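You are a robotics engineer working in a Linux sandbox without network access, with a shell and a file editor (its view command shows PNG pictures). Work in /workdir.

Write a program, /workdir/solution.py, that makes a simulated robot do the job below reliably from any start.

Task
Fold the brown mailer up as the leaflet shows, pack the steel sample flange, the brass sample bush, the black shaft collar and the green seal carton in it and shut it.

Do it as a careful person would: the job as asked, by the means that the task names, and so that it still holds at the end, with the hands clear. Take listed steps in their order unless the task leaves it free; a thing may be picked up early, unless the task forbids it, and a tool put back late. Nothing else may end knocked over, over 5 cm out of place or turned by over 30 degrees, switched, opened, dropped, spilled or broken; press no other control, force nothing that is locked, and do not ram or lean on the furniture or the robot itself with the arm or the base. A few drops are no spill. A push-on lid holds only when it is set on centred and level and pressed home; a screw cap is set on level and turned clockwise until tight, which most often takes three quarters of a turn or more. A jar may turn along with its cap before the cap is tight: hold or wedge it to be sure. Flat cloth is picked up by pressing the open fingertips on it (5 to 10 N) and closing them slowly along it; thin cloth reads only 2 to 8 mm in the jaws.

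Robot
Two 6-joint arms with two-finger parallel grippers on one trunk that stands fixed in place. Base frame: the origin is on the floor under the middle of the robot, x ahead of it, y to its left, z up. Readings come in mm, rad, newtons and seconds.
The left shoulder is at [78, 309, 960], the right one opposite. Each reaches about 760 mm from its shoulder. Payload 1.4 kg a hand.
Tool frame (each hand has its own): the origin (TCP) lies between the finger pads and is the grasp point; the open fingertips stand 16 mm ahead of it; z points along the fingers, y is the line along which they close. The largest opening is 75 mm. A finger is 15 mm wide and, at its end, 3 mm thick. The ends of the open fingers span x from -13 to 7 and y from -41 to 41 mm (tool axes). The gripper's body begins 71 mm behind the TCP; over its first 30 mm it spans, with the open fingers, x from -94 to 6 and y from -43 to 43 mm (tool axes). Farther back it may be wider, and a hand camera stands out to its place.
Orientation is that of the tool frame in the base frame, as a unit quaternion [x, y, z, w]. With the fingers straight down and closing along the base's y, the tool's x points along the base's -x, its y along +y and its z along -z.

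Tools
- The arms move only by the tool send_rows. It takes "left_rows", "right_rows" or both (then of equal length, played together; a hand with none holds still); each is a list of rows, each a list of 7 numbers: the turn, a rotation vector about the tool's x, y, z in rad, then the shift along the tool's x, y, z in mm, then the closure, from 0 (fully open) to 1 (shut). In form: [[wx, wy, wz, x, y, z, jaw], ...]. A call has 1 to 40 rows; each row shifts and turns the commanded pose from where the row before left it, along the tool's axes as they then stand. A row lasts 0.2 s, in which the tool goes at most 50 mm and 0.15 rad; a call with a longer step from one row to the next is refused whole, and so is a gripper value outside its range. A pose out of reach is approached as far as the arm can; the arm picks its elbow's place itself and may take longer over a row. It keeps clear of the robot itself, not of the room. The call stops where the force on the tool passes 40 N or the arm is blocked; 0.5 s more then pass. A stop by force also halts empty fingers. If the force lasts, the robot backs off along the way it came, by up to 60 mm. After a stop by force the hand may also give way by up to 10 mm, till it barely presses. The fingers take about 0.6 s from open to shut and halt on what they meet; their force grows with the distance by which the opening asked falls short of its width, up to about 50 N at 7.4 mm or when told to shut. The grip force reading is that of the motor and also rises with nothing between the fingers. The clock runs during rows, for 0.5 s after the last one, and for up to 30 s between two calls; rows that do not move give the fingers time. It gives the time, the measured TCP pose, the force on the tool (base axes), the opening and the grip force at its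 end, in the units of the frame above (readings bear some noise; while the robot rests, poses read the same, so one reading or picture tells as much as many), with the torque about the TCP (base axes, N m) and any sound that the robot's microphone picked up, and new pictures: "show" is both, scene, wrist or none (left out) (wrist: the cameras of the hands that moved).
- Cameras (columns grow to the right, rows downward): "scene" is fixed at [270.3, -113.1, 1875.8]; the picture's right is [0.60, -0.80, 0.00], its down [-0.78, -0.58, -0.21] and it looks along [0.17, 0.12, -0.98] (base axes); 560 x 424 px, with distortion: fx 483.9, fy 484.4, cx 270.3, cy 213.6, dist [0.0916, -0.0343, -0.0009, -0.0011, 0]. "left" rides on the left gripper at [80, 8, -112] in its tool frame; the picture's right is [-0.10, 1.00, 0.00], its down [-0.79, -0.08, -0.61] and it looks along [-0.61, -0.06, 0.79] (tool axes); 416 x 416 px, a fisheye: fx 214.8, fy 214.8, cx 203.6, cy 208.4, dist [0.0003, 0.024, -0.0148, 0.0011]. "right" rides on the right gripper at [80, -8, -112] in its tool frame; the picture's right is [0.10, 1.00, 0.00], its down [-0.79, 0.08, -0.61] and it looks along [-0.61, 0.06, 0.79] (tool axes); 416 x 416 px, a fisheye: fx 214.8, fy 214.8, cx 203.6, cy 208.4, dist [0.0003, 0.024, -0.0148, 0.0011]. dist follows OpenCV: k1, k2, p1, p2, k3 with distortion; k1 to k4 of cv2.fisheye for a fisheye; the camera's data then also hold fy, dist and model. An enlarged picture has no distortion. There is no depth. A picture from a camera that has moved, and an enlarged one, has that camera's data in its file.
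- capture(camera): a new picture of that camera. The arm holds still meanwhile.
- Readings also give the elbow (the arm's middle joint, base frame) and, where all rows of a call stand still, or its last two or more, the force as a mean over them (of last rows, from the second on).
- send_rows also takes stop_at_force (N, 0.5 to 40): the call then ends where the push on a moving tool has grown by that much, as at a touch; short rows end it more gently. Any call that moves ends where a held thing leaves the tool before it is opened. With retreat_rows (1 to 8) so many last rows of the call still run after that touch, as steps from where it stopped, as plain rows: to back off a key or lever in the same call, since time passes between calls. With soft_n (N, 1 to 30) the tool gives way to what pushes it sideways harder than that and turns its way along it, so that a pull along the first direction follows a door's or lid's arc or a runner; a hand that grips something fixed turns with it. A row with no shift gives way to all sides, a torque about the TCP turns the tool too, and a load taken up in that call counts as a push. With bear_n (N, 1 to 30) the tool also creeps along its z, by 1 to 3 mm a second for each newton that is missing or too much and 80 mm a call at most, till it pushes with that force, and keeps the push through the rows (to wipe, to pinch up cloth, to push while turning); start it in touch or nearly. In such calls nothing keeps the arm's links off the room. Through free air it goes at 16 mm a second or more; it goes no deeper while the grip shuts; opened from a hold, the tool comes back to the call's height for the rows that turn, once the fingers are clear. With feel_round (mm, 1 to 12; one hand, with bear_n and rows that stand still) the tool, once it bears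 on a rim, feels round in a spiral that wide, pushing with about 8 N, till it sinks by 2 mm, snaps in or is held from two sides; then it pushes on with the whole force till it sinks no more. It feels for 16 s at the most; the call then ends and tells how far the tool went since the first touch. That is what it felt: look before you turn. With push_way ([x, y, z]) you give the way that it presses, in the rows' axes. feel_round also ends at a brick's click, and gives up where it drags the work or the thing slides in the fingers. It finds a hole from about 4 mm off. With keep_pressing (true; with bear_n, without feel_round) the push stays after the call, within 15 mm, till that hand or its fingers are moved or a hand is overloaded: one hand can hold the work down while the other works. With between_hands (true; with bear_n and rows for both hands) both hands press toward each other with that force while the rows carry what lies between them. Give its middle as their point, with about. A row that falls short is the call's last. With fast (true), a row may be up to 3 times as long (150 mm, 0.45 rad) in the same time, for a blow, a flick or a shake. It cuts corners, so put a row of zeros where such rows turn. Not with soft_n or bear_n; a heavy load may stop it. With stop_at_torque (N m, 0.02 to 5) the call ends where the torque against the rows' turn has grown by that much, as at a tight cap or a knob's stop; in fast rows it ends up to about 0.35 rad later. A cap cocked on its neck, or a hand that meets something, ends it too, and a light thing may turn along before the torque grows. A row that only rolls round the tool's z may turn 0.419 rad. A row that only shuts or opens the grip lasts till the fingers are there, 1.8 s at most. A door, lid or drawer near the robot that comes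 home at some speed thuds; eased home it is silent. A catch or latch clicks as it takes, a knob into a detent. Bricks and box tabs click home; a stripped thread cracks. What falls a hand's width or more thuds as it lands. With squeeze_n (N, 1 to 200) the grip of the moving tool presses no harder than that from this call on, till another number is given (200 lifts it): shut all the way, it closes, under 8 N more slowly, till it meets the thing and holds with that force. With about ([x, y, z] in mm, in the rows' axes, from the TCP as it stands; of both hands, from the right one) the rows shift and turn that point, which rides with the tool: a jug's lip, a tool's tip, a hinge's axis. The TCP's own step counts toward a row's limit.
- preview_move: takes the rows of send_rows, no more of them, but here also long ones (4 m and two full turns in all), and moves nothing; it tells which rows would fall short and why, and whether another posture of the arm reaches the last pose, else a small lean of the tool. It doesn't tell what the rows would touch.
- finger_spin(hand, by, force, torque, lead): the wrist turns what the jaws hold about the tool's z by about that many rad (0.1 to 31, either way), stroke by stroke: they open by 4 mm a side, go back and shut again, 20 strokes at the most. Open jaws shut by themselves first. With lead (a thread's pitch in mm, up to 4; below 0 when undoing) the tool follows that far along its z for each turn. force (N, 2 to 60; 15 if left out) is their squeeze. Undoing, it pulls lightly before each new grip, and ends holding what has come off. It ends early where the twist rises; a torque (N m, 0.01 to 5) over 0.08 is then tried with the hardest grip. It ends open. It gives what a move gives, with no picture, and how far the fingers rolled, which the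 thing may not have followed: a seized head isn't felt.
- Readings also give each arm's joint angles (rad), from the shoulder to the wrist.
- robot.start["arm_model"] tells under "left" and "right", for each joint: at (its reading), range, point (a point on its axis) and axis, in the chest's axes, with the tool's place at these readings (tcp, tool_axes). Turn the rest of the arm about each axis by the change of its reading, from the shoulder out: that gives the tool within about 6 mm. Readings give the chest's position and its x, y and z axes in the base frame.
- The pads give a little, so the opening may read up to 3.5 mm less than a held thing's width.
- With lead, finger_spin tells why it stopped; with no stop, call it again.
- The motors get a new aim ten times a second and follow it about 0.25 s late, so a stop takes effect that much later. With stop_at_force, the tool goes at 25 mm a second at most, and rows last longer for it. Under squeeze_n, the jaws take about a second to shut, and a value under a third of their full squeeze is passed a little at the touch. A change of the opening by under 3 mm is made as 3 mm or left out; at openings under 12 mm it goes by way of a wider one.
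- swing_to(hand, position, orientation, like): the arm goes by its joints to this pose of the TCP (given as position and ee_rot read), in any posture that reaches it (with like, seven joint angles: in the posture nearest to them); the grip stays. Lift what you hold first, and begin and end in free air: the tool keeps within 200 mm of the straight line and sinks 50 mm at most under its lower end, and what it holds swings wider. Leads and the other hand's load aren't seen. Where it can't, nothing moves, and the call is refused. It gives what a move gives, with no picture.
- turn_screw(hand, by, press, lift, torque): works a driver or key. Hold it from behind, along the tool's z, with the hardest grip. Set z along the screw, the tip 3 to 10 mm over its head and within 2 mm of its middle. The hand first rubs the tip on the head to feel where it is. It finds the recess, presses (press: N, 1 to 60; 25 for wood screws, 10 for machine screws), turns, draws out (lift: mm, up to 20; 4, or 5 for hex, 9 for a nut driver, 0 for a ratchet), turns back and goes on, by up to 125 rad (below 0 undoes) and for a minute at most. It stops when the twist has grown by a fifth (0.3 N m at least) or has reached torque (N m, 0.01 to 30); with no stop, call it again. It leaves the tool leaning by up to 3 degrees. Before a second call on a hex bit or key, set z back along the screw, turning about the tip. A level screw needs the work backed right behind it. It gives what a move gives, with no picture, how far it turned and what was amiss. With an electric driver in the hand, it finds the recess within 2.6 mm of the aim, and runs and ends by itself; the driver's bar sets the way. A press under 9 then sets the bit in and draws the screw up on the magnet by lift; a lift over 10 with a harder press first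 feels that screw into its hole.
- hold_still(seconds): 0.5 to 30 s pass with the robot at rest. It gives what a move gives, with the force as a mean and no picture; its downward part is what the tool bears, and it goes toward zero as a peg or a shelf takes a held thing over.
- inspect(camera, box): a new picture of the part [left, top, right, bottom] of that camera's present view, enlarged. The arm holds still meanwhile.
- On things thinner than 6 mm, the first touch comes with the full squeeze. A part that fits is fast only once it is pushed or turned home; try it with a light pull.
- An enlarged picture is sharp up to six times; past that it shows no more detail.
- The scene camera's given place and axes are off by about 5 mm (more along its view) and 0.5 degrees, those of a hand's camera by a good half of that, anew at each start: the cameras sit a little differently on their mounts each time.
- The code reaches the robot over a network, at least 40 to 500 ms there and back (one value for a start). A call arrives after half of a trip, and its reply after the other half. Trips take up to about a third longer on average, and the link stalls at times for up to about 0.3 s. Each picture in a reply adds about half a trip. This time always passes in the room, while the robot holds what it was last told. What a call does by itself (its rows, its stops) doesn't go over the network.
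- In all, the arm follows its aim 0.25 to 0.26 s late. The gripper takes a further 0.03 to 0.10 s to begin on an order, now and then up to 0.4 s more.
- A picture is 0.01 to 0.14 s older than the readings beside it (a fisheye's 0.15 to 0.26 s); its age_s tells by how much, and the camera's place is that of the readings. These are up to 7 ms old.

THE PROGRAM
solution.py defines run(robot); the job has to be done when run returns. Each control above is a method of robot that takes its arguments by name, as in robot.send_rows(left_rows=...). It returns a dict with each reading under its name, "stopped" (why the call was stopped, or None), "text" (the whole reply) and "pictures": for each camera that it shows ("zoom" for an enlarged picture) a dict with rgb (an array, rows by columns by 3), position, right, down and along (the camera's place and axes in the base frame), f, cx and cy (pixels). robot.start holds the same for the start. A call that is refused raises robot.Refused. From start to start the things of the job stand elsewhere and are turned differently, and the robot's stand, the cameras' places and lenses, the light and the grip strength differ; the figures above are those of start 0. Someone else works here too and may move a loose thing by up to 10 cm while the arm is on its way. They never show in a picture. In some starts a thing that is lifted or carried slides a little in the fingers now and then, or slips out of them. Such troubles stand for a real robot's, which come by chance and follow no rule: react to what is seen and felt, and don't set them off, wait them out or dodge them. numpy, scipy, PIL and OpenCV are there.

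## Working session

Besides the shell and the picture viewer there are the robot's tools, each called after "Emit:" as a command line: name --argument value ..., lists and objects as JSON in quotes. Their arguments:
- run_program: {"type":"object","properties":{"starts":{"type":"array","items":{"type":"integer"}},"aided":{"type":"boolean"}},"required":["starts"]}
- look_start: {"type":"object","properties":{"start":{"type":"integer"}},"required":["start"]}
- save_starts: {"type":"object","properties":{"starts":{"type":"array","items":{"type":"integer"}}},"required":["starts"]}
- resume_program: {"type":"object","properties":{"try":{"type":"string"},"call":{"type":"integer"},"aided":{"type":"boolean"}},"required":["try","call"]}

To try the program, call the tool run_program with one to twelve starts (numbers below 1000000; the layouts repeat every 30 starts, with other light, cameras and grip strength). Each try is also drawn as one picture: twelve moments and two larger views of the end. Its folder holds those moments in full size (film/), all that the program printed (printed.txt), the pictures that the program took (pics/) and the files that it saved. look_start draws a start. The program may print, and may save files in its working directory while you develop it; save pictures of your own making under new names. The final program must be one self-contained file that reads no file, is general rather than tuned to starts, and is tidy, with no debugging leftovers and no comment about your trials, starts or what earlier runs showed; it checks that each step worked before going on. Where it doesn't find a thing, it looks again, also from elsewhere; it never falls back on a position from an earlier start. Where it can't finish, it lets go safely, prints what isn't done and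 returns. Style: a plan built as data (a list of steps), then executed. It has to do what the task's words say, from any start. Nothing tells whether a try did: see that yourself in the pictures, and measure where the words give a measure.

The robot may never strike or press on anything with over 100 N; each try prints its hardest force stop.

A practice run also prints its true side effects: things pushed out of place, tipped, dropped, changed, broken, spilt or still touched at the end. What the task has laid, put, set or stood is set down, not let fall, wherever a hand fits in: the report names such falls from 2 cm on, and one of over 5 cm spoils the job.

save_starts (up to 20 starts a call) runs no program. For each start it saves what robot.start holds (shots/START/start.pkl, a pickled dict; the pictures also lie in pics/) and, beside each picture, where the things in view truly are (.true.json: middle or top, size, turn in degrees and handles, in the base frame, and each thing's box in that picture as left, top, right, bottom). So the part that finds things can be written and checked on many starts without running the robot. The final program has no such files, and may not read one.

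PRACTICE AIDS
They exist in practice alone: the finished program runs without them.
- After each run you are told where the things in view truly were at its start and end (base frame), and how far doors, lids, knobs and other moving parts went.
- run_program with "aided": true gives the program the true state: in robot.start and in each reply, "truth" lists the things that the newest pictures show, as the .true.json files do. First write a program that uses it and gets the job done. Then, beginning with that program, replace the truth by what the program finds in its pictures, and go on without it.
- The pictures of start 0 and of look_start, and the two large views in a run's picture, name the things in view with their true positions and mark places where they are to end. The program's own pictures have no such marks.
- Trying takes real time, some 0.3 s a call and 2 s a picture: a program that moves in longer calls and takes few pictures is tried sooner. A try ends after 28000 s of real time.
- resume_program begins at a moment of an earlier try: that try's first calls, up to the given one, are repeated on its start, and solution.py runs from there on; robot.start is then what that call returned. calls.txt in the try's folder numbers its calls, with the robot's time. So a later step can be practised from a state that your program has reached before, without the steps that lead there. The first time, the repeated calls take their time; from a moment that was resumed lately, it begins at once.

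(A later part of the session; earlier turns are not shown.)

Emit:
run_program --starts '[64,71,75,53,55,56,58,59,60,67,70,97]' --aided true

```text
start 64: the program ran to its end; ended at 1122 s after 603 calls; force stops 0; side effects: none; picture: runs/076_start64/film.png
truly, at the start (base frame, mm): brown mailer middle [459.0, -147.0, 721.0], turned -102.0 degrees; steel sample flange middle [440.0, 139.0, 729.0], turned -24.0 degrees; brown mailer inside top [463.0, -148.0, 723.0], turned -102.0 degrees; brass sample bush middle [657.0, 74.0, 730.0], turned -63.0 degrees; black shaft collar middle [589.0, -423.0, 729.0], turned -118.0 degrees; green seal carton middle [576.0, -513.0, 729.0], turned -82.0 degrees; brown mailer right inner wall middle [421.0, -329.0, 721.0], turned to -0.0 degrees (shut 90.0, open 0.0); brown mailer right wall top middle [428.0, -298.0, 721.0], turned to -0.0 degrees (shut 90.0, open 0.0); brown mailer right front ear middle [359.0, -241.0, 721.0], turned to -0.0 degrees (shut 90.0, open 0.0); brown mailer right outer wall middle [434.0, -267.0, 721.0], turned to -0.0 degrees (shut 90.0, open 0.0)
truly, at the end (base frame, mm): brown mailer right wall top middle [397.0, -88.0, 779.0], turned to 92.1 degrees (shut 90.0, open 0.0); brown mailer left wall top middle [409.0, 92.0, 779.0], turned to 91.1 degrees (shut 90.0, open 0.0); brown mailer right lid wing middle [398.0, -79.0, 756.0], turned to 92.6 degrees (shut 90.0, open 0.0); brown mailer right outer wall middle [396.0, -91.0, 751.0], turned to 89.5 degrees (shut 90.0, open 0.0); brown mailer left lid wing middle [410.0, 82.0, 756.0], turned to 95.0 degrees (shut 90.0, open 0.0); brown mailer right inner wall middle [397.0, -84.0, 751.0], turned to 87.2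 degrees (shut 90.0, open 0.0); brown mailer left outer wall middle [410.0, 95.0, 751.0], turned to 89.5 degrees (shut 90.0, open 0.0); brown mailer left inner wall middle [409.0, 88.0, 751.0], turned to 88.2 degrees (shut 90.0, open 0.0); brown mailer lid middle [403.0, 2.0, 777.0], turned to 91.5 degrees (shut 90.0, open 0.0); brown mailer front wall middle [351.0, 6.0, 750.0], turned to 89.3 degrees (shut 90.0, open 0.0); brown mailer back wall middle [454.0, -1.0, 751.0], turned to 91.2 degrees (shut 90.0, open 0.0)
truly, parts that move: brown mailer right inner wall turns from 90 (shut) to 0 (open) degrees: -0 at the start, -0.1 to 109.5 on the way, 87.2 at the end; brown mailer right wall top turns from 90 (shut) to 0 (open) degrees: -0 at the start, -0 to 98.2 on the way, 92.1 at the end; brown mailer right front ear turns from 90 (shut) to 0 (open) degrees: -0 at the start, -27.8 to 160.5 on the way, 89.4 at the end; brown mailer right outer wall turns from 90 (shut) to 0 (open) degrees: -0 at the start, -0 to 90.5 on the way, 89.5 at the end; brown mailer right back ear turns from 90 (shut) to 0 (open) degrees: 0 at the start, -13 to 139.1 on the way, 89.4 at the end; brown mailer right lid wing turns from 90 (shut) to 0 (open) degrees: 0 at the start, -1.6 to 170.8 on the way, 92.6 at the end; brown mailer front wall turns from 90 (shut) to 0 (open) degrees: 0 at the start, 0 to 148.5 on the way, 89.3 at the end; brown mailer back wall turns from 90 (shut) to 0 (open) degrees: -0 at the start, -0.1 to 142.4 on the way, 91.2 at the end
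Could not clear the left of the table: the steel sample flange is not in the fingers.
The mailer is folded, packed and shut.

start 71: the program ran to its end; ended at 1122 s after 580 calls; force stops 0; side effects: none; picture: runs/076_start71/film.png
truly, at the start (base frame, mm): brown mailer middle [470.0, -146.0, 721.0], turned -53.0 degrees; steel sample flange middle [533.0, 315.0, 729.0], turned 157.0 degrees; brown mailer inside top [474.0, -144.0, 723.0], turned -53.0 degrees; brass sample bush middle [483.0, 210.0, 730.0], turned 140.0 degrees; black shaft collar middle [455.0, -424.0, 729.0], turned 147.0 degrees; green seal carton middle [669.0, -376.0, 729.0], turned -179.0 degrees; brown mailer left inner wall middle [359.0, 4.0, 721.0], turned to -0.0 degrees (shut 90.0, open 0.0); brown mailer left wall top middle [378.0, -22.0, 721.0], turned to -0.0 degrees (shut 90.0, open 0.0); brown mailer left outer wall middle [397.0, -48.0, 721.0], turned to -0.0 degrees (shut 90.0, open 0.0); brown mailer front wall middle [406.0, -194.0, 721.0], turned to 0.0 degrees (shut 90.0, open 0.0); brown mailer left back ear middle [467.0, -9.0, 721.0], turned to 0.0 degrees (shut 90.0, open 0.0); brown mailer left front ear middle [340.0, -103.0, 721.0], turned to -0.0 degrees (shut 90.0, open 0.0); brown mailer right front ear middle [474.0, -283.0, 721.0], turned to -0.0 degrees (shut 90.0, open 0.0); brown mailer left lid wing middle [537.0, 32.0, 721.0], turned to 0.0 degrees (shut 90.0, open 0.0); brown mailer right outer wall middle [544.0, -244.0, 721.0], turned to -0.0 degrees (shut 90.0, open 0.0); brown mailer back wall middle [535.0, -98.0, 721.0], turned to -0.0 degrees (shut 90.0, open 0.0)
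truly, at the end (base frame, mm): brown mailer right wall top middle [409.0, -86.0, 780.0], turned to 89.7 degrees (shut 90.0, open 0.0); brown mailer left wall top middle [419.0, 94.0, 779.0], turned to 91.4 degrees (shut 90.0, open 0.0); brown mailer right lid wing middle [411.0, -77.0, 756.0], turned to 94.5 degrees (shut 90.0, open 0.0); brown mailer left lid wing middle [419.0, 84.0, 756.0], turned to 94.8 degrees (shut 90.0, open 0.0); brown mailer right outer wall middle [409.0, -90.0, 751.0], turned to 89.5 degrees (shut 90.0, open 0.0); brown mailer right inner wall middle [409.0, -83.0, 751.0], turned to 89.6 degrees (shut 90.0, open 0.0); brown mailer left outer wall middle [419.0, 97.0, 751.0], turned to 89.5 degrees (shut 90.0, open 0.0); brown mailer left inner wall middle [419.0, 90.0, 751.0], turned to 87.9 degrees (shut 90.0, open 0.0); brown mailer lid middle [414.0, 4.0, 777.0], turned to 91.4 degrees (shut 90.0, open 0.0); brown mailer front wall middle [362.0, 7.0, 750.0], turned to 89.2 degrees (shut 90.0, open 0.0); brown mailer back wall middle [465.0, 1.0, 751.0], turned to 91.2 degrees (shut 90.0, open 0.0)
truly, parts that move: brown mailer left inner wall turns from 90 (shut) to 0 (open) degrees: -0 at the start, -0 to 110.4 on the way, 87.9 at the end; brown mailer left wall top turns from 90 (shut) to 0 (open) degrees: -0 at the start, -0.1 to 98.7 on the way, 91.4 at the end; brown mailer left outer wall turns from 90 (shut) to 0 (open) degrees: -0 at the start, -0 to 90.5 on the way, 89.5 at the end; brown mailer front wall turns from 90 (shut) to 0 (open) degrees: 0 at the start, 0 to 148.4 on the way, 89.2 at the end; brown mailer left back ear turns from 90 (shut) to 0 (open) degrees: 0 at the start, -13.8 to 157 on the way, 89.5 at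 the end; brown mailer left front ear turns from 90 (shut) to 0 (open) degrees: -0 at the start, -27.8 to 161 on the way, 89.4 at the end; brown mailer right front ear turns from 90 (shut) to 0 (open) degrees: -0 at the start, -27.8 to 161 on the way, 89.4 at the end; brown mailer left lid wing turns from 90 (shut) to 0 (open) degrees: 0 at the start, -2.1 to 171.7 on the way, 94.8 at the end
The mailer is folded, packed and shut.

start 75: the program ran to its end; ended at 1120 s after 621 calls; force stops 0; side effects: none; picture: runs/076_start75/film.png
truly, at the start (base frame, mm): brown mailer middle [370.0, 107.0, 721.0], turned -116.0 degrees; steel sample flange middle [425.0, 379.0, 729.0], turned 93.0 degrees; brown mailer inside top [374.0, 105.0, 723.0], turned -116.0 degrees; brass sample bush middle [617.0, 173.0, 730.0], turned -83.0 degrees; black shaft collar middle [516.0, -195.0, 729.0], turned -130.0 degrees; green seal carton middle [381.0, -258.0, 729.0], turned -68.0 degrees; brown mailer right inner wall middle [287.0, -60.0, 721.0], turned to -0.0 degrees (shut 90.0, open 0.0); brown mailer right wall top middle [301.0, -32.0, 721.0], turned to -0.0 degrees (shut 90.0, open 0.0); brown mailer right outer wall middle [316.0, -3.0, 721.0], turned to -0.0 degrees (shut 90.0, open 0.0); brown mailer right back ear middle [391.0, -29.0, 721.0], turned to 0.0 degrees (shut 90.0, open 0.0); brown mailer right lid wing middle [467.0, -56.0, 721.0], turned to 0.0 degrees (shut 90.0, open 0.0); brown mailer right front ear middle [249.0, 42.0, 721.0], turned to -0.0 degrees (shut 90.0, open 0.0); brown mailer back wall middle [442.0, 71.0, 721.0], turned to -0.0 degrees (shut 90.0, open 0.0); brown mailer front wall middle [298.0, 143.0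, 721.0], turned to 0.0 degrees (shut 90.0, open 0.0); brown mailer left front ear middle [349.0, 243.0, 721.0], turned to -0.0 degrees (shut 90.0, open 0.0); brown mailer lid middle [513.0, 36.0, 721.0], turned to -0.0 degrees (shut 90.0, open 0.0)
truly, at the end (base frame, mm): brown mailer left wall top middle [407.0, 102.0, 779.0], turned to 91.7 degrees (shut 90.0, open 0.0); brown mailer right wall top middle [406.0, -79.0, 779.0], turned to 91.4 degrees (shut 90.0, open 0.0); brown mailer left lid wing middle [408.0, 93.0, 756.0], turned to 91.9 degrees (shut 90.0, open 0.0); brown mailer left outer wall middle [407.0, 105.0, 751.0], turned to 89.5 degrees (shut 90.0, open 0.0); brown mailer left inner wall middle [407.0, 98.0, 751.0], turned to 87.6 degrees (shut 90.0, open 0.0); brown mailer right lid wing middle [407.0, -70.0, 756.0], turned to 92.6 degrees (shut 90.0, open 0.0); brown mailer right outer wall middle [406.0, -82.0, 751.0], turned to 89.5 degrees (shut 90.0, open 0.0); brown mailer right inner wall middle [406.0, -75.0, 751.0], turned to 87.9 degrees (shut 90.0, open 0.0); brown mailer lid middle [407.0, 11.0, 777.0], turned to 91.4 degrees (shut 90.0, open 0.0); brown mailer front wall middle [355.0, 12.0, 750.0], turned to 89.2 degrees (shut 90.0, open 0.0); brown mailer back wall middle [457.0, 11.0, 751.0], turned to 91.3 degrees (shut 90.0, open 0.0); leaflet middle [783.0, 112.0, 853.0], turned -81.0 degrees
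truly, parts that move: brown mailer right inner wall turns from 90 (shut) to 0 (open) degrees: -0 at the start, -0 to 110.9 on the way, 87.9 at the end; brown mailer right wall top turns from 90 (shut) to 0 (open) degrees: -0 at the start, -0 to 94.8 on the way, 91.4 at the end; brown mailer right outer wall turns from 90 (shut) to 0 (open) degrees: -0 at the start, -0 to 90.5 on the way, 89.5 at the end; brown mailer right back ear turns from 90 (shut) to 0 (open) degrees: 0 at the start, -12.1 to 141.1 on the way, 89.4 at the end; brown mailer right lid wing turns from 90 (shut) to 0 (open) degrees: 0 at the start, -3.7 to 171.3 on the way, 92.6 at the end; brown mailer right front ear turns from 90 (shut) to 0 (open) degrees: -0 at the start, -29.8 to 161.6 on the way, 89.4 at the end; brown mailer back wall turns from 90 (shut) to 0 (open) degrees: -0 at the start, -0.1 to 141.9 on the way, 91.3 at the end; brown mailer front wall turns from 90 (shut) to 0 (open) degrees: 0 at the start, 0 to 148.9 on the way, 89.2 at the end
Could not clear the right of the table: the black shaft collar is not in the fingers.
Could not pack the steel sample flange: a move was stopped: stopped in row 3 (left hand): the held thing left the tool; the commanded pose is now the measured one.
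The mailer is folded, packed and shut.

start 53: the program ran to its end; ended at 1115 s after 593 calls; force stops 0; side effects: none; picture: runs/076_start53/film.png
truly, at the start (base frame, mm): brown mailer middle [433.0, 72.0, 721.0], turned -55.0 degrees; steel sample flange middle [471.0, 307.0, 729.0], turned 135.0 degrees; brown mailer inside top [436.0, 75.0, 723.0], turned -55.0 degrees; brass sample bush middle [344.0, 326.0, 730.0], turned -108.0 degrees; black shaft collar middle [703.0, -175.0, 729.0], turned -117.0 degrees; green seal carton middle [476.0, -256.0, 729.0], turned 36.0 degrees; brown mailer left front ear middle [303.0, 119.0, 721.0], turned to -0.0 degrees (shut 90.0, open 0.0); brown mailer left outer wall middle [362.0, 172.0, 721.0], turned to -0.0 degrees (shut 90.0, open 0.0); brown mailer left wall top middle [343.0, 199.0, 721.0], turned to -0.0 degrees (shut 90.0, open 0.0); brown mailer left inner wall middle [325.0, 225.0, 721.0], turned to -0.0 degrees (shut 90.0, open 0.0); brown mailer front wall middle [367.0, 26.0, 721.0], turned to 0.0 degrees (shut 90.0, open 0.0); brown mailer left back ear middle [432.0, 210.0, 721.0], turned to 0.0 degrees (shut 90.0, open 0.0); brown mailer right front ear middle [433.0, -65.0, 721.0], turned to -0.0 degrees (shut 90.0, open 0.0); brown mailer back wall middle [499.0, 119.0, 721.0], turned to -0.0 degrees (shut 90.0, open 0.0); brown mailer left lid wing middle [504.0, 249.0, 721.0], turned to 0.0 degrees (shut 90.0, open 0.0); brown mailer right outer wall middle [503.0, -28.0, 721.0], turned to -0.0 degrees (shut 90.0, open 0.0)
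truly, at the end (base frame, mm): brown mailer left wall top middle [405.0, 108.0, 779.0], turned to 91.4 degrees (shut 90.0, open 0.0); brown mailer right wall top middle [392.0, -72.0, 779.0], turned to 92.0 degrees (shut 90.0, open 0.0); brown mailer left lid wing middle [406.0, 98.0, 756.0], turned to 93.2 degrees (shut 90.0, open 0.0); brown mailer left inner wall middle [405.0, 104.0, 751.0], turned to 87.9 degrees (shut 90.0, open 0.0); brown mailer left outer wall middle [406.0, 111.0, 751.0], turned to 89.5 degrees (shut 90.0, open 0.0); brown mailer right lid wing middle [394.0, -62.0, 756.0], turned to 94.4 degrees (shut 90.0, open 0.0); brown mailer right outer wall middle [392.0, -75.0, 751.0], turned to 89.5 degrees (shut 90.0, open 0.0); brown mailer right inner wall middle [393.0, -68.0, 751.0], turned to 87.2 degrees (shut 90.0, open 0.0); brown mailer lid middle [399.0, 18.0, 777.0], turned to 91.4 degrees (shut 90.0, open 0.0); brown mailer front wall middle [347.0, 22.0, 750.0], turned to 89.1 degrees (shut 90.0, open 0.0); brown mailer back wall middle [450.0, 14.0, 751.0], turned to 91.3 degrees (shut 90.0, open 0.0); leaflet middle [815.0, 134.0, 853.0], turned -79.0 degrees
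truly, parts that move: brown mailer left front ear turns from 90 (shut) to 0 (open) degrees: -0 at the start, -29.9 to 160.8 on the way, 89.4 at the end; brown mailer left outer wall turns from 90 (shut) to 0 (open) degrees: -0 at the start, -0 to 90.5 on the way, 89.5 at the end; brown mailer left wall top turns from 90 (shut) to 0 (open) degrees: -0 at the start, -0.1 to 98.4 on the way, 91.4 at the end; brown mailer left inner wall turns from 90 (shut) to 0 (open) degrees: -0 at the start, -0 to 110.3 on the way, 87.9 at the end; brown mailer front wall turns from 90 (shut) to 0 (open) degrees: 0 at the start, 0 to 148.9 on the way, 89.1 at the end; brown mailer left back ear turns from 90 (shut) to 0 (open) degrees: 0 at the start, -16.3 to 155.8 on the way, 89.5 at the end; brown mailer right front ear turns from 90 (shut) to 0 (open) degrees: -0 at the start, -29.9 to 146.2 on the way, 89.4 at the end; brown mailer back wall turns from 90 (shut) to 0 (open) degrees: -0 at the start, -0.1 to 143.6 on the way, 91.3 at the end
The mailer is folded, packed and shut.

start 55: the program ran to its end; ended at 1261 s after 589 calls; force stops 0; side effects: none; picture: runs/076_start55/film.png
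truly, at the start (base frame, mm): brown mailer middle [403.0, 71.0, 721.0], turned -71.0 degrees; steel sample flange middle [503.0, 443.0, 729.0], turned -135.0 degrees; brown mailer inside top [407.0, 72.0, 723.0], turned -71.0 degrees; brass sample bush middle [540.0, 352.0, 730.0], turned -25.0 degrees; black shaft collar middle [567.0, -75.0, 729.0], turned -108.0 degrees; green seal carton middle [624.0, -211.0, 729.0], turned 52.0 degrees; brown mailer left wall top middle [353.0, 218.0, 721.0], turned to -0.0 degrees (shut 90.0, open 0.0); brown mailer left inner wall middle [343.0, 247.0, 721.0], turned to -0.0 degrees (shut 90.0, open 0.0); brown mailer left outer wall middle [364.0, 187.0, 721.0], turned to -0.0 degrees (shut 90.0, open 0.0); brown mailer left back ear middle [442.0, 203.0, 721.0], turned to 0.0 degrees (shut 90.0, open 0.0); brown mailer left front ear middle [292.0, 152.0, 721.0], turned to -0.0 degrees (shut 90.0, open 0.0); brown mailer left lid wing middle [521.0, 220.0, 721.0], turned to 0.0 degrees (shut 90.0, open 0.0); brown mailer back wall middle [480.0, 97.0, 721.0], turned to -0.0 degrees (shut 90.0, open 0.0); brown mailer front wall middle [327.0, 45.0, 721.0], turned to 0.0 degrees (shut 90.0, open 0.0); brown mailer lid middle [554.0, 123.0, 721.0], turned to -0.0 degrees (shut 90.0, open 0.0); brown mailer tuck flap middle [625.0, 147.0, 721.0], turned to -0.0 degrees (shut 90.0, open 0.0)
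truly, at the end (base frame, mm): brown mailer left wall top middle [419.0, 99.0, 779.0], turned to 91.6 degrees (shut 90.0, open 0.0); brown mailer right wall top middle [404.0, -81.0, 779.0], turned to 92.0 degrees (shut 90.0, open 0.0); brown mailer left lid wing middle [419.0, 89.0, 756.0], turned to 93.6 degrees (shut 90.0, open 0.0); brown mailer left outer wall middle [419.0, 102.0, 751.0], turned to 89.5 degrees (shut 90.0, open 0.0); brown mailer right lid wing middle [406.0, -71.0, 756.0], turned to 93.3 degrees (shut 90.0, open 0.0); brown mailer left inner wall middle [419.0, 95.0, 751.0], turned to 87.7 degrees (shut 90.0, open 0.0); brown mailer right outer wall middle [404.0, -84.0, 751.0], turned to 89.5 degrees (shut 90.0, open 0.0); brown mailer right inner wall middle [404.0, -77.0, 751.0], turned to 87.3 degrees (shut 90.0, open 0.0); brown mailer lid middle [412.0, 9.0, 777.0], turned to 91.4 degrees (shut 90.0, open 0.0); brown mailer front wall middle [360.0, 13.0, 750.0], turned to 89.1 degrees (shut 90.0, open 0.0); brown mailer back wall middle [462.0, 5.0, 751.0], turned to 91.3 degrees (shut 90.0, open 0.0)
truly, parts that move: brown mailer left wall top turns from 90 (shut) to 0 (open) degrees: -0 at the start, -0.1 to 98.3 on the way, 91.6 at the end; brown mailer left inner wall turns from 90 (shut) to 0 (open) degrees: -0 at the start, -0 to 110.5 on the way, 87.7 at the end; brown mailer left outer wall turns from 90 (shut) to 0 (open) degrees: -0 at the start, -0 to 90.5 on the way, 89.5 at the end; brown mailer left back ear turns from 90 (shut) to 0 (open) degrees: 0 at the start, -12.7 to 153.3 on the way, 89.5 at the end; brown mailer left front ear turns from 90 (shut) to 0 (open) degrees: -0 at the start, -27.8 to 161.3 on the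 way, 89.4 at the end; brown mailer left lid wing turns from 90 (shut) to 0 (open) degrees: 0 at the start, -2.9 to 170.9 on the way, 93.6 at the end; brown mailer back wall turns from 90 (shut) to 0 (open) degrees: -0 at the start, -0.1 to 142.2 on the way, 91.3 at the end; brown mailer front wall turns from 90 (shut) to 0 (open) degrees: 0 at the start, 0 to 148.5 on the way, 89.1 at the end
The mailer is folded, packed and shut.

start 56: the program ran to its end; ended at 362 s after 187 calls; force stops 0; side effects: none; picture: runs/076_start56/film.png
truly, at the start (base frame, mm): brown mailer middle [476.0, 19.0, 721.0], turned -80.0 degrees; steel sample flange middle [460.0, 326.0, 729.0], turned 106.0 degrees; brown mailer inside top [480.0, 20.0, 723.0], turned -80.0 degrees; brass sample bush middle [355.0, 495.0, 730.0], turned -35.0 degrees; black shaft collar middle [561.0, -292.0, 729.0], turned 108.0 degrees; green seal carton middle [417.0, -241.0, 729.0], turned -32.0 degrees; brown mailer left inner wall middle [444.0, 202.0, 721.0], turned to -0.0 degrees (shut 90.0, open 0.0)
truly, at the end (base frame, mm): brown mailer middle [476.0, 19.0, 721.0], turned -80.0 degrees; steel sample flange middle [460.0, 326.0, 729.0], turned 106.0 degrees; brown mailer inside top [480.0, 20.0, 723.0], turned -80.0 degrees; brass sample bush middle [355.0, 495.0, 730.0], turned -35.0 degrees; black shaft collar middle [401.0, -458.0, 729.0], turned 118.0 degrees; green seal carton middle [569.0, -459.0, 729.0], turned -66.0 degrees; brown mailer left front ear middle [378.0, 116.0, 721.0], turned to -0.0 degrees (shut 90.0, open 0.0); brown mailer right front ear middle [417.0, -105.0, 721.0], turned to -0.0 degrees (shut 90.0, open 0.0); brown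 mailer left outer wall middle [455.0, 140.0, 721.0], turned to -0.0 degrees (shut 90.0, open 0.0); brown mailer left wall top middle [449.0, 171.0, 721.0], turned to -0.0 degrees (shut 90.0, open 0.0); brown mailer left inner wall middle [444.0, 202.0, 721.0], turned to -0.0 degrees (shut 90.0, open 0.0); brown mailer front wall middle [397.0, 5.0, 721.0], turned to 0.0 degrees (shut 90.0, open 0.0); brown mailer right outer wall middle [496.0, -102.0, 721.0], turned to -0.0 degrees (shut 90.0, open 0.0); brown mailer right wall top middle [502.0, -134.0, 721.0], turned to -0.0 degrees (shut 90.0, open 0.0); brown mailer right inner wall middle [507.0, -165.0, 721.0], turned to -0.0 degrees (shut 90.0, open 0.0); brown mailer left back ear middle [534.0, 143.0, 721.0], turned to 0.0 degrees (shut 90.0, open 0.0)
truly, parts that move: brown mailer left inner wall turns from 90 (shut) to 0 (open) degrees: -0 at the start, -0 to -0 on the way, -0 at the end; brown mailer left wall top turns from 90 (shut) to 0 (open) degrees: -0 at the start, -0 to -0 on the way, -0 at the end; brown mailer left outer wall turns from 90 (shut) to 0 (open) degrees: -0 at the start, -0 to -0 on the way, -0 at the end; brown mailer right inner wall turns from 90 (shut) to 0 (open) degrees: -0 at the start, -0 to -0 on the way, -0 at the end; brown mailer left front ear turns from 90 (shut) to 0 (open) degrees: -0 at the start, -0 to -0 on the way, -0 at the end; brown mailer right wall top turns from 90 (shut) to 0 (open) degrees: -0 at the start, -0 to -0 on the way, -0 at the end; brown mailer left back ear turns from 90 (shut) to 0 (open) degrees: 0 at the start, 0 to 0 on the way, 0 at the end; brown mailer right front ear turns from 90 (shut) to 0 (open) degrees: -0 at the start, -0 to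 -0 on the way, -0 at the end
Could not clear the right of the table: the green seal carton is not in the fingers.
Could not clear the left of the table: the brass sample bush is not found.
Could not clear the left of the table: the brass sample bush is not found.
Could not clear the left of the table: the brass sample bush is not found.
Could not clear the left of the table: the brass sample bush is not found.
Could not clear the left of the table: the brass sample bush is not found.
Could not clear the left of the table: the brass sample bush is not found.
Not done: clear the left of the table; bring the blank to the work place; fold the front wall up; fold the back wall up; turn the mailer; fold the right ears in; fold the left ears in; raise the left side; raise the right side; roll and lock the right side; roll and lock the left side; pack the steel sample flange; pack the brass sample bush; pack the black shaft collar; pack the green seal carton; fold the left wing in; fold the right wing in; fold the flap; tuck the flap in; shut the lid.

start 58: the program ran to its end; ended at 1050 s after 576 calls; force stops 0; side effects: none; picture: runs/076_start58/film.png
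truly, at the start (base frame, mm): brown mailer middle [455.0, 64.0, 721.0], turned -64.0 degrees; steel sample flange middle [497.0, 312.0, 729.0], turned -148.0 degrees; brown mailer inside top [459.0, 66.0, 723.0], turned -64.0 degrees; brass sample bush middle [578.0, 363.0, 730.0], turned -74.0 degrees; black shaft collar middle [463.0, -233.0, 729.0], turned -50.0 degrees; green seal carton middle [560.0, -257.0, 729.0], turned 100.0 degrees; brown mailer right front ear middle [434.0, -72.0, 721.0], turned to -0.0 degrees (shut 90.0, open 0.0); brown mailer front wall middle [383.0, 29.0, 721.0], turned to 0.0 degrees (shut 90.0, open 0.0); brown mailer left inner wall middle [373.0, 232.0, 721.0], turned to -0.0 degrees (shut 90.0, open 0.0); brown mailer left wall top middle [387.0, 203.0, 721.0], turned to -0.0 degrees (shut 90.0, open 0.0); brown mailer right outer wall middle [509.0, -46.0, 721.0], turned to -0.0 degrees (shut 90.0, open 0.0); brown mailer left outer wall middle [401.0, 174.0, 721.0], turned to -0.0 degrees (shut 90.0, open 0.0); brown mailer right wall top middle [523.0, -75.0, 721.0], turned to -0.0 degrees (shut 90.0, open 0.0); brown mailer left front ear middle [335.0, 130.0, 721.0], turned to -0.0 degrees (shut 90.0, open 0.0); brown mailer right inner wall middle [537.0, -103.0, 721.0], turned to -0.0 degrees (shut 90.0, open 0.0); brown mailer left back ear middle [477.0, 200.0, 721.0], turned to 0.0 degrees (shut 90.0, open 0.0)
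truly, at the end (base frame, mm): brown mailer left wall top middle [407.0, 99.0, 779.0], turned to 91.8 degrees (shut 90.0, open 0.0); brown mailer right wall top middle [401.0, -81.0, 780.0], turned to 89.2 degrees (shut 90.0, open 0.0); brown mailer left lid wing middle [408.0, 90.0, 756.0], turned to 92.3 degrees (shut 90.0, open 0.0); brown mailer right lid wing middle [402.0, -72.0, 756.0], turned to 93.7 degrees (shut 90.0, open 0.0); brown mailer left outer wall middle [408.0, 102.0, 751.0], turned to 89.5 degrees (shut 90.0, open 0.0); brown mailer left inner wall middle [407.0, 95.0, 751.0], turned to 87.4 degrees (shut 90.0, open 0.0); brown mailer right outer wall middle [401.0, -84.0, 751.0], turned to 89.5 degrees (shut 90.0, open 0.0); brown mailer right inner wall middle [401.0, -77.0, 751.0], turned to 90.1 degrees (shut 90.0, open 0.0); brown mailer lid middle [404.0, 9.0, 777.0], turned to 91.4 degrees (shut 90.0, open 0.0); brown mailer front wall middle [352.0, 11.0, 750.0], turned to 89.1 degrees (shut 90.0, open 0.0); brown mailer back wall middle [455.0, 7.0, 751.0], turned to 91.3 degrees (shut 90.0, open 0.0)
truly, parts that move: brown mailer right front ear turns from 90 (shut) to 0 (open) degrees: -0 at the start, -29.3 to 160.3 on the way, 89.4 at the end; brown mailer front wall turns from 90 (shut) to 0 (open) degrees: 0 at the start, 0 to 148.8 on the way, 89.1 at the end; brown mailer left inner wall turns from 90 (shut) to 0 (open) degrees: -0 at the start, -0 to 109.3 on the way, 87.4 at the end; brown mailer left wall top turns from 90 (shut) to 0 (open) degrees: -0 at the start, -0.1 to 98.2 on the way, 91.8 at the end; brown mailer right outer wall turns from 90 (shut) to 0 (open) degrees: -0 at the start, -1.9 to 90.5 on the way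, 89.5 at the end; brown mailer left outer wall turns from 90 (shut) to 0 (open) degrees: -0 at the start, -0 to 90.5 on the way, 89.5 at the end; brown mailer right wall top turns from 90 (shut) to 0 (open) degrees: -0 at the start, -0.1 to 98.2 on the way, 89.2 at the end; brown mailer left front ear turns from 90 (shut) to 0 (open) degrees: -0 at the start, -29.3 to 161.5 on the way, 89.4 at the end
The mailer is folded, packed and shut.

start 59: the program ran to its end; ended at 713 s after 380 calls; force stops 0; side effects: sample box front is still touched; picture: runs/076_start59/film.png
truly, at the start (base frame, mm): brown mailer middle [392.0, 78.0, 721.0], turned -119.0 degrees; steel sample flange middle [537.0, 280.0, 729.0], turned -29.0 degrees; brown mailer inside top [395.0, 76.0, 723.0], turned -119.0 degrees; brass sample bush middle [669.0, 253.0, 730.0], turned 177.0 degrees; black shaft collar middle [603.0, -142.0, 729.0], turned 94.0 degrees; green seal carton middle [411.0, -196.0, 729.0], turned -154.0 degrees; brown mailer right wall top middle [316.0, -57.0, 721.0], turned to -0.0 degrees (shut 90.0, open 0.0); brown mailer right inner wall middle [300.0, -84.0, 721.0], turned to -0.0 degrees (shut 90.0, open 0.0); brown mailer right outer wall middle [332.0, -29.0, 721.0], turned to -0.0 degrees (shut 90.0, open 0.0); brown mailer right back ear middle [406.0, -59.0, 721.0], turned to 0.0 degrees (shut 90.0, open 0.0); brown mailer right front ear middle [268.0, 19.0, 721.0], turned to -0.0 degrees (shut 90.0, open 0.0); brown mailer right lid wing middle [480.0, -90.0, 721.0], turned to 0.0 degrees (shut 90.0, open 0.0); brown mailer back wall middle [462.0, 38.0, 721.0], turned to -0.0 degrees (shut 90.0, open 0.0); brown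 mailer front wall middle [322.0, 117.0, 721.0], turned to 0.0 degrees (shut 90.0, open 0.0); brown mailer lid middle [531.0, -1.0, 721.0], turned to -0.0 degrees (shut 90.0, open 0.0); brown mailer left front ear middle [378.0, 215.0, 721.0], turned to -0.0 degrees (shut 90.0, open 0.0)
truly, at the end (base frame, mm): brown mailer middle [393.0, 21.0, 722.0], turned -91.0 degrees; steel sample flange middle [395.0, 457.0, 729.0], turned -39.0 degrees; brown mailer inside top [397.0, 21.0, 723.0], turned -91.0 degrees; brass sample bush middle [479.0, 454.0, 730.0], turned 169.0 degrees; black shaft collar middle [478.0, -456.0, 729.0], turned 102.0 degrees; green seal carton middle [393.0, -455.0, 729.0], turned -65.0 degrees; brown mailer left front ear middle [364.0, 110.0, 750.0], turned to 93.6 degrees (shut 90.0, open 0.0); brown mailer front wall middle [341.0, 22.0, 750.0], turned to 88.4 degrees (shut 90.0, open 0.0); brown mailer left outer wall middle [395.0, 137.0, 740.0], turned to 40.4 degrees (shut 90.0, open 0.0); brown mailer left back ear middle [434.0, 110.0, 755.0], turned to 92.4 degrees (shut 90.0, open 0.0); brown mailer left wall top middle [395.0, 161.0, 761.0], turned to 1.2 degrees (shut 90.0, open 0.0); brown mailer left inner wall middle [395.0, 184.0, 783.0], turned to 1.2 degrees (shut 90.0, open 0.0); brown mailer back wall middle [455.0, 21.0, 749.0], turned to 69.3 degrees (shut 90.0, open 0.0); brown mailer right lid wing middle [483.0, -83.0, 823.0], turned to 0.6 degrees (shut 90.0, open 0.0); brown mailer right front ear middle [354.0, -86.0, 749.0], turned to 37.8 degrees (shut 90.0, open 0.0); brown mailer left lid wing middle [485.0, 123.0, 823.0], turned to 0.7 degrees (shut 90.0, open 0.0)
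truly, parts that move: brown mailer right wall top turns from 90 (shut) to 0 (open) degrees: -0 at the start, -0.7 to 27.2 on the way, 27.2 at the end; brown mailer right inner wall turns from 90 (shut) to 0 (open) degrees: -0 at the start, -0.7 to 9.6 on the way, -0.4 at the end; brown mailer right outer wall turns from 90 (shut) to 0 (open) degrees: -0 at the start, -2.7 to 5.6 on the way, 0.2 at the end; brown mailer right back ear turns from 90 (shut) to 0 (open) degrees: 0 at the start, -16.5 to 171.9 on the way, 99.9 at the end; brown mailer right front ear turns from 90 (shut) to 0 (open) degrees: -0 at the start, -53.3 to 69 on the way, 37.8 at the end; brown mailer right lid wing turns from 90 (shut) to 0 (open) degrees: 0 at the start, 0 to 0.9 on the way, 0.6 at the end; brown mailer back wall turns from 90 (shut) to 0 (open) degrees: -0 at the start, -0.1 to 143.6 on the way, 69.3 at the end; brown mailer front wall turns from 90 (shut) to 0 (open) degrees: 0 at the start, 0 to 154.9 on the way, 88.4 at the end
Could not raise the right side: the right outer panel stands at 5 degrees only.
Could not raise the right side: the right outer panel stands at 6 degrees only.
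Could not raise the right side: the right outer panel stands at 6 degrees only.
Could not raise the right side: the right outer panel stands at 7 degrees only.

start 60: the program ran to its end; ended at 1055 s after 574 calls; force stops 0; side effects: none; picture: runs/076_start60/film.png
truly, at the start (base frame, mm): brown mailer middle [533.0, -89.0, 721.0], turned 50.0 degrees; steel sample flange middle [601.0, 240.0, 729.0], turned -136.0 degrees; brown mailer inside top [529.0, -87.0, 723.0], turned 50.0 degrees; brass sample bush middle [542.0, 153.0, 730.0], turned -73.0 degrees; black shaft collar middle [563.0, -438.0, 729.0], turned 21.0 degrees; green seal carton middle [560.0, -297.0, 729.0], turned -30.0 degrees; brown mailer left inner wall middle [412.0, -231.0, 721.0], turned to -0.0 degrees (shut 90.0, open 0.0); brown mailer left back ear middle [399.0, -124.0, 721.0], turned to 0.0 degrees (shut 90.0, open 0.0); brown mailer left wall top middle [432.0, -207.0, 721.0], turned to -0.0 degrees (shut 90.0, open 0.0); brown mailer left outer wall middle [453.0, -183.0, 721.0], turned to -0.0 degrees (shut 90.0, open 0.0); brown mailer left lid wing middle [344.0, -64.0, 721.0], turned to 0.0 degrees (shut 90.0, open 0.0); brown mailer left front ear middle [520.0, -226.0, 721.0], turned to -0.0 degrees (shut 90.0, open 0.0); brown mailer back wall middle [471.0, -37.0, 721.0], turned to -0.0 degrees (shut 90.0, open 0.0); brown mailer lid middle [411.0, 14.0, 721.0], turned to -0.0 degrees (shut 90.0, open 0.0); brown mailer tuck flap middle [354.0, 63.0, 721.0], turned to -0.0 degrees (shut 90.0, open 0.0); brown mailer front wall middle [594.0, -141.0, 721.0], turned to 0.0 degrees (shut 90.0, open 0.0)
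truly, at the end (base frame, mm): brown mailer right wall top middle [392.0, -87.0, 779.0], turned to 91.5 degrees (shut 90.0, open 0.0); brown mailer left wall top middle [398.0, 93.0, 779.0], turned to 91.9 degrees (shut 90.0, open 0.0); brown mailer right lid wing middle [393.0, -78.0, 756.0], turned to 93.8 degrees (shut 90.0, open 0.0); brown mailer left lid wing middle [398.0, 83.0, 756.0], turned to 94.2 degrees (shut 90.0, open 0.0); brown mailer right outer wall middle [392.0, -91.0, 751.0], turned to 89.5 degrees (shut 90.0, open 0.0); brown mailer left outer wall middle [398.0, 96.0, 751.0], turned to 89.5 degrees (shut 90.0, open 0.0); brown mailer right inner wall middle [392.0, -83.0, 751.0], turned to 87.8 degrees (shut 90.0, open 0.0); brown mailer left inner wall middle [397.0, 89.0, 751.0], turned to 87.4 degrees (shut 90.0, open 0.0); brown mailer lid middle [395.0, 3.0, 777.0], turned to 91.4 degrees (shut 90.0, open 0.0); brown mailer front wall middle [343.0, 5.0, 750.0], turned to 89.2 degrees (shut 90.0, open 0.0); brown mailer back wall middle [446.0, 1.0, 751.0], turned to 91.3 degrees (shut 90.0, open 0.0)
truly, parts that move: brown mailer left inner wall turns from 90 (shut) to 0 (open) degrees: -0 at the start, -0 to 108.7 on the way, 87.4 at the end; brown mailer left back ear turns from 90 (shut) to 0 (open) degrees: 0 at the start, -17.9 to 159.6 on the way, 89.5 at the end; brown mailer left wall top turns from 90 (shut) to 0 (open) degrees: -0 at the start, -0 to 98.5 on the way, 91.9 at the end; brown mailer left outer wall turns from 90 (shut) to 0 (open) degrees: -0 at the start, -0.2 to 90.5 on the way, 89.5 at the end; brown mailer left lid wing turns from 90 (shut) to 0 (open) degrees: 0 at the start, -3.6 to 172 on the way, 94.2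 at the end; brown mailer left front ear turns from 90 (shut) to 0 (open) degrees: -0 at the start, -37.7 to 161.3 on the way, 89.5 at the end; brown mailer back wall turns from 90 (shut) to 0 (open) degrees: -0 at the start, -0 to 144.2 on the way, 91.3 at the end; brown mailer lid turns from 90 (shut) to 0 (open) degrees: -0 at the start, -17.5 to 91.4 on the way, 91.4 at the end
The mailer is folded, packed and shut.

start 67: the program ran to its end; ended at 1141 s after 587 calls; force stops 0; side effects: none; picture: runs/076_start67/film.png
truly, at the start (base frame, mm): brown mailer middle [433.0, -92.0, 721.0], turned -81.0 degrees; steel sample flange middle [423.0, 196.0, 729.0], turned -154.0 degrees; brown mailer inside top [437.0, -92.0, 723.0], turned -81.0 degrees; brass sample bush middle [573.0, 195.0, 730.0], turned -97.0 degrees; black shaft collar middle [561.0, -293.0, 729.0], turned 113.0 degrees; green seal carton middle [363.0, -327.0, 729.0], turned 10.0 degrees; brown mailer front wall middle [354.0, -105.0, 721.0], turned to 0.0 degrees (shut 90.0, open 0.0); brown mailer right front ear middle [372.0, -216.0, 721.0], turned to -0.0 degrees (shut 90.0, open 0.0); brown mailer left front ear middle [338.0, 7.0, 721.0], turned to -0.0 degrees (shut 90.0, open 0.0); brown mailer right outer wall middle [451.0, -214.0, 721.0], turned to -0.0 degrees (shut 90.0, open 0.0); brown mailer left wall top middle [410.0, 61.0, 721.0], turned to -0.0 degrees (shut 90.0, open 0.0); brown mailer right wall top middle [456.0, -246.0, 721.0], turned to -0.0 degrees (shut 90.0, open 0.0); brown mailer left inner wall middle [405.0, 92.0, 721.0], turned to -0.0 degrees (shut 90.0, open 0.0); brown mailer left outer wall middle [414.0, 29.0, 721.0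], turned to -0.0 degrees (shut 90.0, open 0.0); brown mailer right inner wall middle [461.0, -277.0, 721.0], turned to -0.0 degrees (shut 90.0, open 0.0); brown mailer back wall middle [513.0, -80.0, 721.0], turned to -0.0 degrees (shut 90.0, open 0.0)
truly, at the end (base frame, mm): brown mailer left wall top middle [410.0, 102.0, 779.0], turned to 91.9 degrees (shut 90.0, open 0.0); brown mailer right wall top middle [400.0, -78.0, 779.0], turned to 91.7 degrees (shut 90.0, open 0.0); brown mailer left lid wing middle [410.0, 93.0, 756.0], turned to 93.2 degrees (shut 90.0, open 0.0); brown mailer right lid wing middle [402.0, -69.0, 756.0], turned to 93.2 degrees (shut 90.0, open 0.0); brown mailer left outer wall middle [410.0, 106.0, 751.0], turned to 89.5 degrees (shut 90.0, open 0.0); brown mailer left inner wall middle [410.0, 98.0, 751.0], turned to 87.4 degrees (shut 90.0, open 0.0); brown mailer right outer wall middle [400.0, -81.0, 751.0], turned to 89.5 degrees (shut 90.0, open 0.0); brown mailer right inner wall middle [401.0, -74.0, 751.0], turned to 87.6 degrees (shut 90.0, open 0.0); brown mailer lid middle [405.0, 12.0, 777.0], turned to 91.4 degrees (shut 90.0, open 0.0); brown mailer front wall middle [353.0, 15.0, 750.0], turned to 89.1 degrees (shut 90.0, open 0.0); brown mailer back wall middle [456.0, 10.0, 751.0], turned to 91.3 degrees (shut 90.0, open 0.0)
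truly, parts that move: brown mailer front wall turns from 90 (shut) to 0 (open) degrees: 0 at the start, 0 to 151 on the way, 89.1 at the end; brown mailer right front ear turns from 90 (shut) to 0 (open) degrees: -0 at the start, -38.7 to 157.7 on the way, 89.4 at the end; brown mailer left front ear turns from 90 (shut) to 0 (open) degrees: -0 at the start, -38.7 to 161.4 on the way, 89.4 at the end; brown mailer right outer wall turns from 90 (shut) to 0 (open) degrees: -0 at the start, -1.3 to 90.5 on the way, 89.5 at the end; brown mailer left wall top turns from 90 (shut) to 0 (open) degrees: -0 at the start, -0 to 98.4 on the way, 91.9 at the end; brown mailer right wall top turns from 90 (shut) to 0 (open) degrees: -0 at the start, -0.5 to 98.2 on the way, 91.7 at the end; brown mailer left inner wall turns from 90 (shut) to 0 (open) degrees: -0 at the start, -0 to 109.1 on the way, 87.4 at the end; brown mailer left outer wall turns from 90 (shut) to 0 (open) degrees: -0 at the start, -0 to 90.5 on the way, 89.5 at the end
The mailer is folded, packed and shut.

start 70: the program ran to its end; ended at 1005 s after 594 calls; force stops 0; side effects: none; picture: runs/076_start70/film.png
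truly, at the start (base frame, mm): brown mailer middle [469.0, 59.0, 721.0], turned -101.0 degrees; steel sample flange middle [404.0, 313.0, 729.0], turned -100.0 degrees; brown mailer inside top [473.0, 59.0, 723.0], turned -101.0 degrees; brass sample bush middle [690.0, 257.0, 730.0], turned 161.0 degrees; black shaft collar middle [426.0, -301.0, 729.0], turned -56.0 degrees; green seal carton middle [494.0, -210.0, 729.0], turned 33.0 degrees; brown mailer left front ear middle [413.0, 185.0, 721.0], turned to -0.0 degrees (shut 90.0, open 0.0); brown mailer right inner wall middle [433.0, -123.0, 721.0], turned to -0.0 degrees (shut 90.0, open 0.0); brown mailer front wall middle [390.0, 75.0, 721.0], turned to 0.0 degrees (shut 90.0, open 0.0); brown mailer right wall top middle [439.0, -93.0, 721.0], turned to -0.0 degrees (shut 90.0, open 0.0); brown mailer right front ear middle [370.0, -36.0, 721.0], turned to -0.0 degrees (shut 90.0, open 0.0); brown mailer right outer wall middle [445.0, -61.0, 721.0], turned to -0.0 degrees (shut 90.0, open 0.0); brown mailer left outer wall middle [493.0, 180.0, 721.0], turned to -0.0 degrees (shut 90.0, open 0.0); brown mailer left wall top middle [499.0, 211.0, 721.0], turned to -0.0 degrees (shut 90.0, open 0.0); brown mailer left inner wall middle [505.0, 242.0, 721.0], turned to -0.0 degrees (shut 90.0, open 0.0); brown mailer right back ear middle [525.0, -66.0, 721.0], turned to 0.0 degrees (shut 90.0, open 0.0)
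truly, at the end (base frame, mm): brown mailer left wall top middle [413.0, 96.0, 779.0], turned to 91.6 degrees (shut 90.0, open 0.0); brown mailer right wall top middle [411.0, -84.0, 779.0], turned to 91.8 degrees (shut 90.0, open 0.0); brown mailer left lid wing middle [414.0, 86.0, 756.0], turned to 93.9 degrees (shut 90.0, open 0.0); brown mailer left outer wall middle [413.0, 99.0, 751.0], turned to 89.5 degrees (shut 90.0, open 0.0); brown mailer left inner wall middle [413.0, 92.0, 751.0], turned to 87.7 degrees (shut 90.0, open 0.0); brown mailer right lid wing middle [412.0, -75.0, 756.0], turned to 91.8 degrees (shut 90.0, open 0.0); brown mailer right outer wall middle [411.0, -88.0, 751.0], turned to 89.5 degrees (shut 90.0, open 0.0); brown mailer right inner wall middle [411.0, -81.0, 751.0], turned to 87.5 degrees (shut 90.0, open 0.0); brown mailer lid middle [412.0, 6.0, 777.0], turned to 91.4 degrees (shut 90.0, open 0.0); brown mailer front wall middle [360.0, 6.0, 750.0], turned to 89.1 degrees (shut 90.0, open 0.0); brown mailer back wall middle [463.0, 5.0, 751.0], turned to 91.3 degrees (shut 90.0, open 0.0)
truly, parts that move: brown mailer left front ear turns from 90 (shut) to 0 (open) degrees: -0 at the start, -29.9 to 161.2 on the way, 89.4 at the end; brown mailer right inner wall turns from 90 (shut) to 0 (open) degrees: -0 at the start, -0 to 110 on the way, 87.5 at the end; brown mailer front wall turns from 90 (shut) to 0 (open) degrees: 0 at the start, 0 to 148.9 on the way, 89.1 at the end; brown mailer right wall top turns from 90 (shut) to 0 (open) degrees: -0 at the start, -0 to 98 on the way, 91.8 at the end; brown mailer right front ear turns from 90 (shut) to 0 (open) degrees: -0 at the start, -29.9 to 161.1 on the way, 89.4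 at the end; brown mailer right outer wall turns from 90 (shut) to 0 (open) degrees: -0 at the start, -0 to 90.5 on the way, 89.5 at the end; brown mailer left outer wall turns from 90 (shut) to 0 (open) degrees: -0 at the start, -0 to 90.5 on the way, 89.5 at the end; brown mailer left wall top turns from 90 (shut) to 0 (open) degrees: -0 at the start, -0 to 98.2 on the way, 91.6 at the end
The mailer is folded, packed and shut.

start 97: the program ran to its end; ended at 1197 s after 631 calls; force stops 0; side effects: none; picture: runs/076_start97/film.png
truly, at the start (base frame, mm): brown mailer middle [433.0, -92.0, 721.0], turned -81.0 degrees; steel sample flange middle [423.0, 196.0, 729.0], turned -154.0 degrees; brown mailer inside top [437.0, -92.0, 723.0], turned -81.0 degrees; brass sample bush middle [573.0, 195.0, 730.0], turned -97.0 degrees; black shaft collar middle [561.0, -293.0, 729.0], turned 113.0 degrees; green seal carton middle [363.0, -327.0, 729.0], turned 10.0 degrees; brown mailer right front ear middle [372.0, -216.0, 721.0], turned to -0.0 degrees (shut 90.0, open 0.0); brown mailer front wall middle [354.0, -105.0, 721.0], turned to 0.0 degrees (shut 90.0, open 0.0); brown mailer right outer wall middle [451.0, -214.0, 721.0], turned to -0.0 degrees (shut 90.0, open 0.0); brown mailer right wall top middle [456.0, -246.0, 721.0], turned to -0.0 degrees (shut 90.0, open 0.0); brown mailer right inner wall middle [461.0, -277.0, 721.0], turned to -0.0 degrees (shut 90.0, open 0.0); brown mailer right back ear middle [528.0, -192.0, 721.0], turned to 0.0 degrees (shut 90.0, open 0.0); brown mailer left front ear middle [338.0, 7.0, 721.0], turned to -0.0 degrees (shut 90.0, open 0.0); brown mailer back wall middle [513.0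, -80.0, 721.0], turned to -0.0 degrees (shut 90.0, open 0.0); brown mailer left outer wall middle [414.0, 29.0, 721.0], turned to -0.0 degrees (shut 90.0, open 0.0); brown mailer right lid wing middle [606.0, -170.0, 721.0], turned to 0.0 degrees (shut 90.0, open 0.0)
truly, at the end (base frame, mm): brown mailer right wall top middle [407.0, -81.0, 779.0], turned to 91.8 degrees (shut 90.0, open 0.0); brown mailer left wall top middle [412.0, 99.0, 779.0], turned to 91.9 degrees (shut 90.0, open 0.0); brown mailer right lid wing middle [408.0, -72.0, 756.0], turned to 92.9 degrees (shut 90.0, open 0.0); brown mailer left lid wing middle [413.0, 90.0, 756.0], turned to 94.1 degrees (shut 90.0, open 0.0); brown mailer right outer wall middle [407.0, -84.0, 751.0], turned to 89.5 degrees (shut 90.0, open 0.0); brown mailer right inner wall middle [407.0, -77.0, 751.0], turned to 87.5 degrees (shut 90.0, open 0.0); brown mailer left outer wall middle [413.0, 103.0, 751.0], turned to 89.5 degrees (shut 90.0, open 0.0); brown mailer left inner wall middle [412.0, 95.0, 751.0], turned to 87.4 degrees (shut 90.0, open 0.0); brown mailer lid middle [410.0, 9.0, 777.0], turned to 91.4 degrees (shut 90.0, open 0.0); brown mailer front wall middle [358.0, 11.0, 750.0], turned to 89.1 degrees (shut 90.0, open 0.0); brown mailer back wall middle [461.0, 8.0, 751.0], turned to 91.3 degrees (shut 90.0, open 0.0)
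truly, parts that move: brown mailer right front ear turns from 90 (shut) to 0 (open) degrees: -0 at the start, -27.3 to 161.1 on the way, 89.4 at the end; brown mailer front wall turns from 90 (shut) to 0 (open) degrees: 0 at the start, 0 to 147.8 on the way, 89.1 at the end; brown mailer right outer wall turns from 90 (shut) to 0 (open) degrees: -0 at the start, -2.3 to 90.5 on the way, 89.5 at the end; brown mailer right wall top turns from 90 (shut) to 0 (open) degrees: -0 at the start, -0 to 98.5 on the way, 91.8 at the end; brown mailer right inner wall turns from 90 (shut) to 0 (open) degrees: -0 at the start, -0 to 109.1 on the way, 87.5 at the end; brown mailer right back ear turns from 90 (shut) to 0 (open) degrees: 0 at the start, -16 to 139.9 on the way, 89.4 at the end; brown mailer left front ear turns from 90 (shut) to 0 (open) degrees: -0 at the start, -27.3 to 161.4 on the way, 89.4 at the end; brown mailer back wall turns from 90 (shut) to 0 (open) degrees: -0 at the start, -0.1 to 143.5 on the way, 91.3 at the end
Could not clear the right of the table: the black shaft collar is not in the fingers.
The mailer is folded, packed and shut.
```

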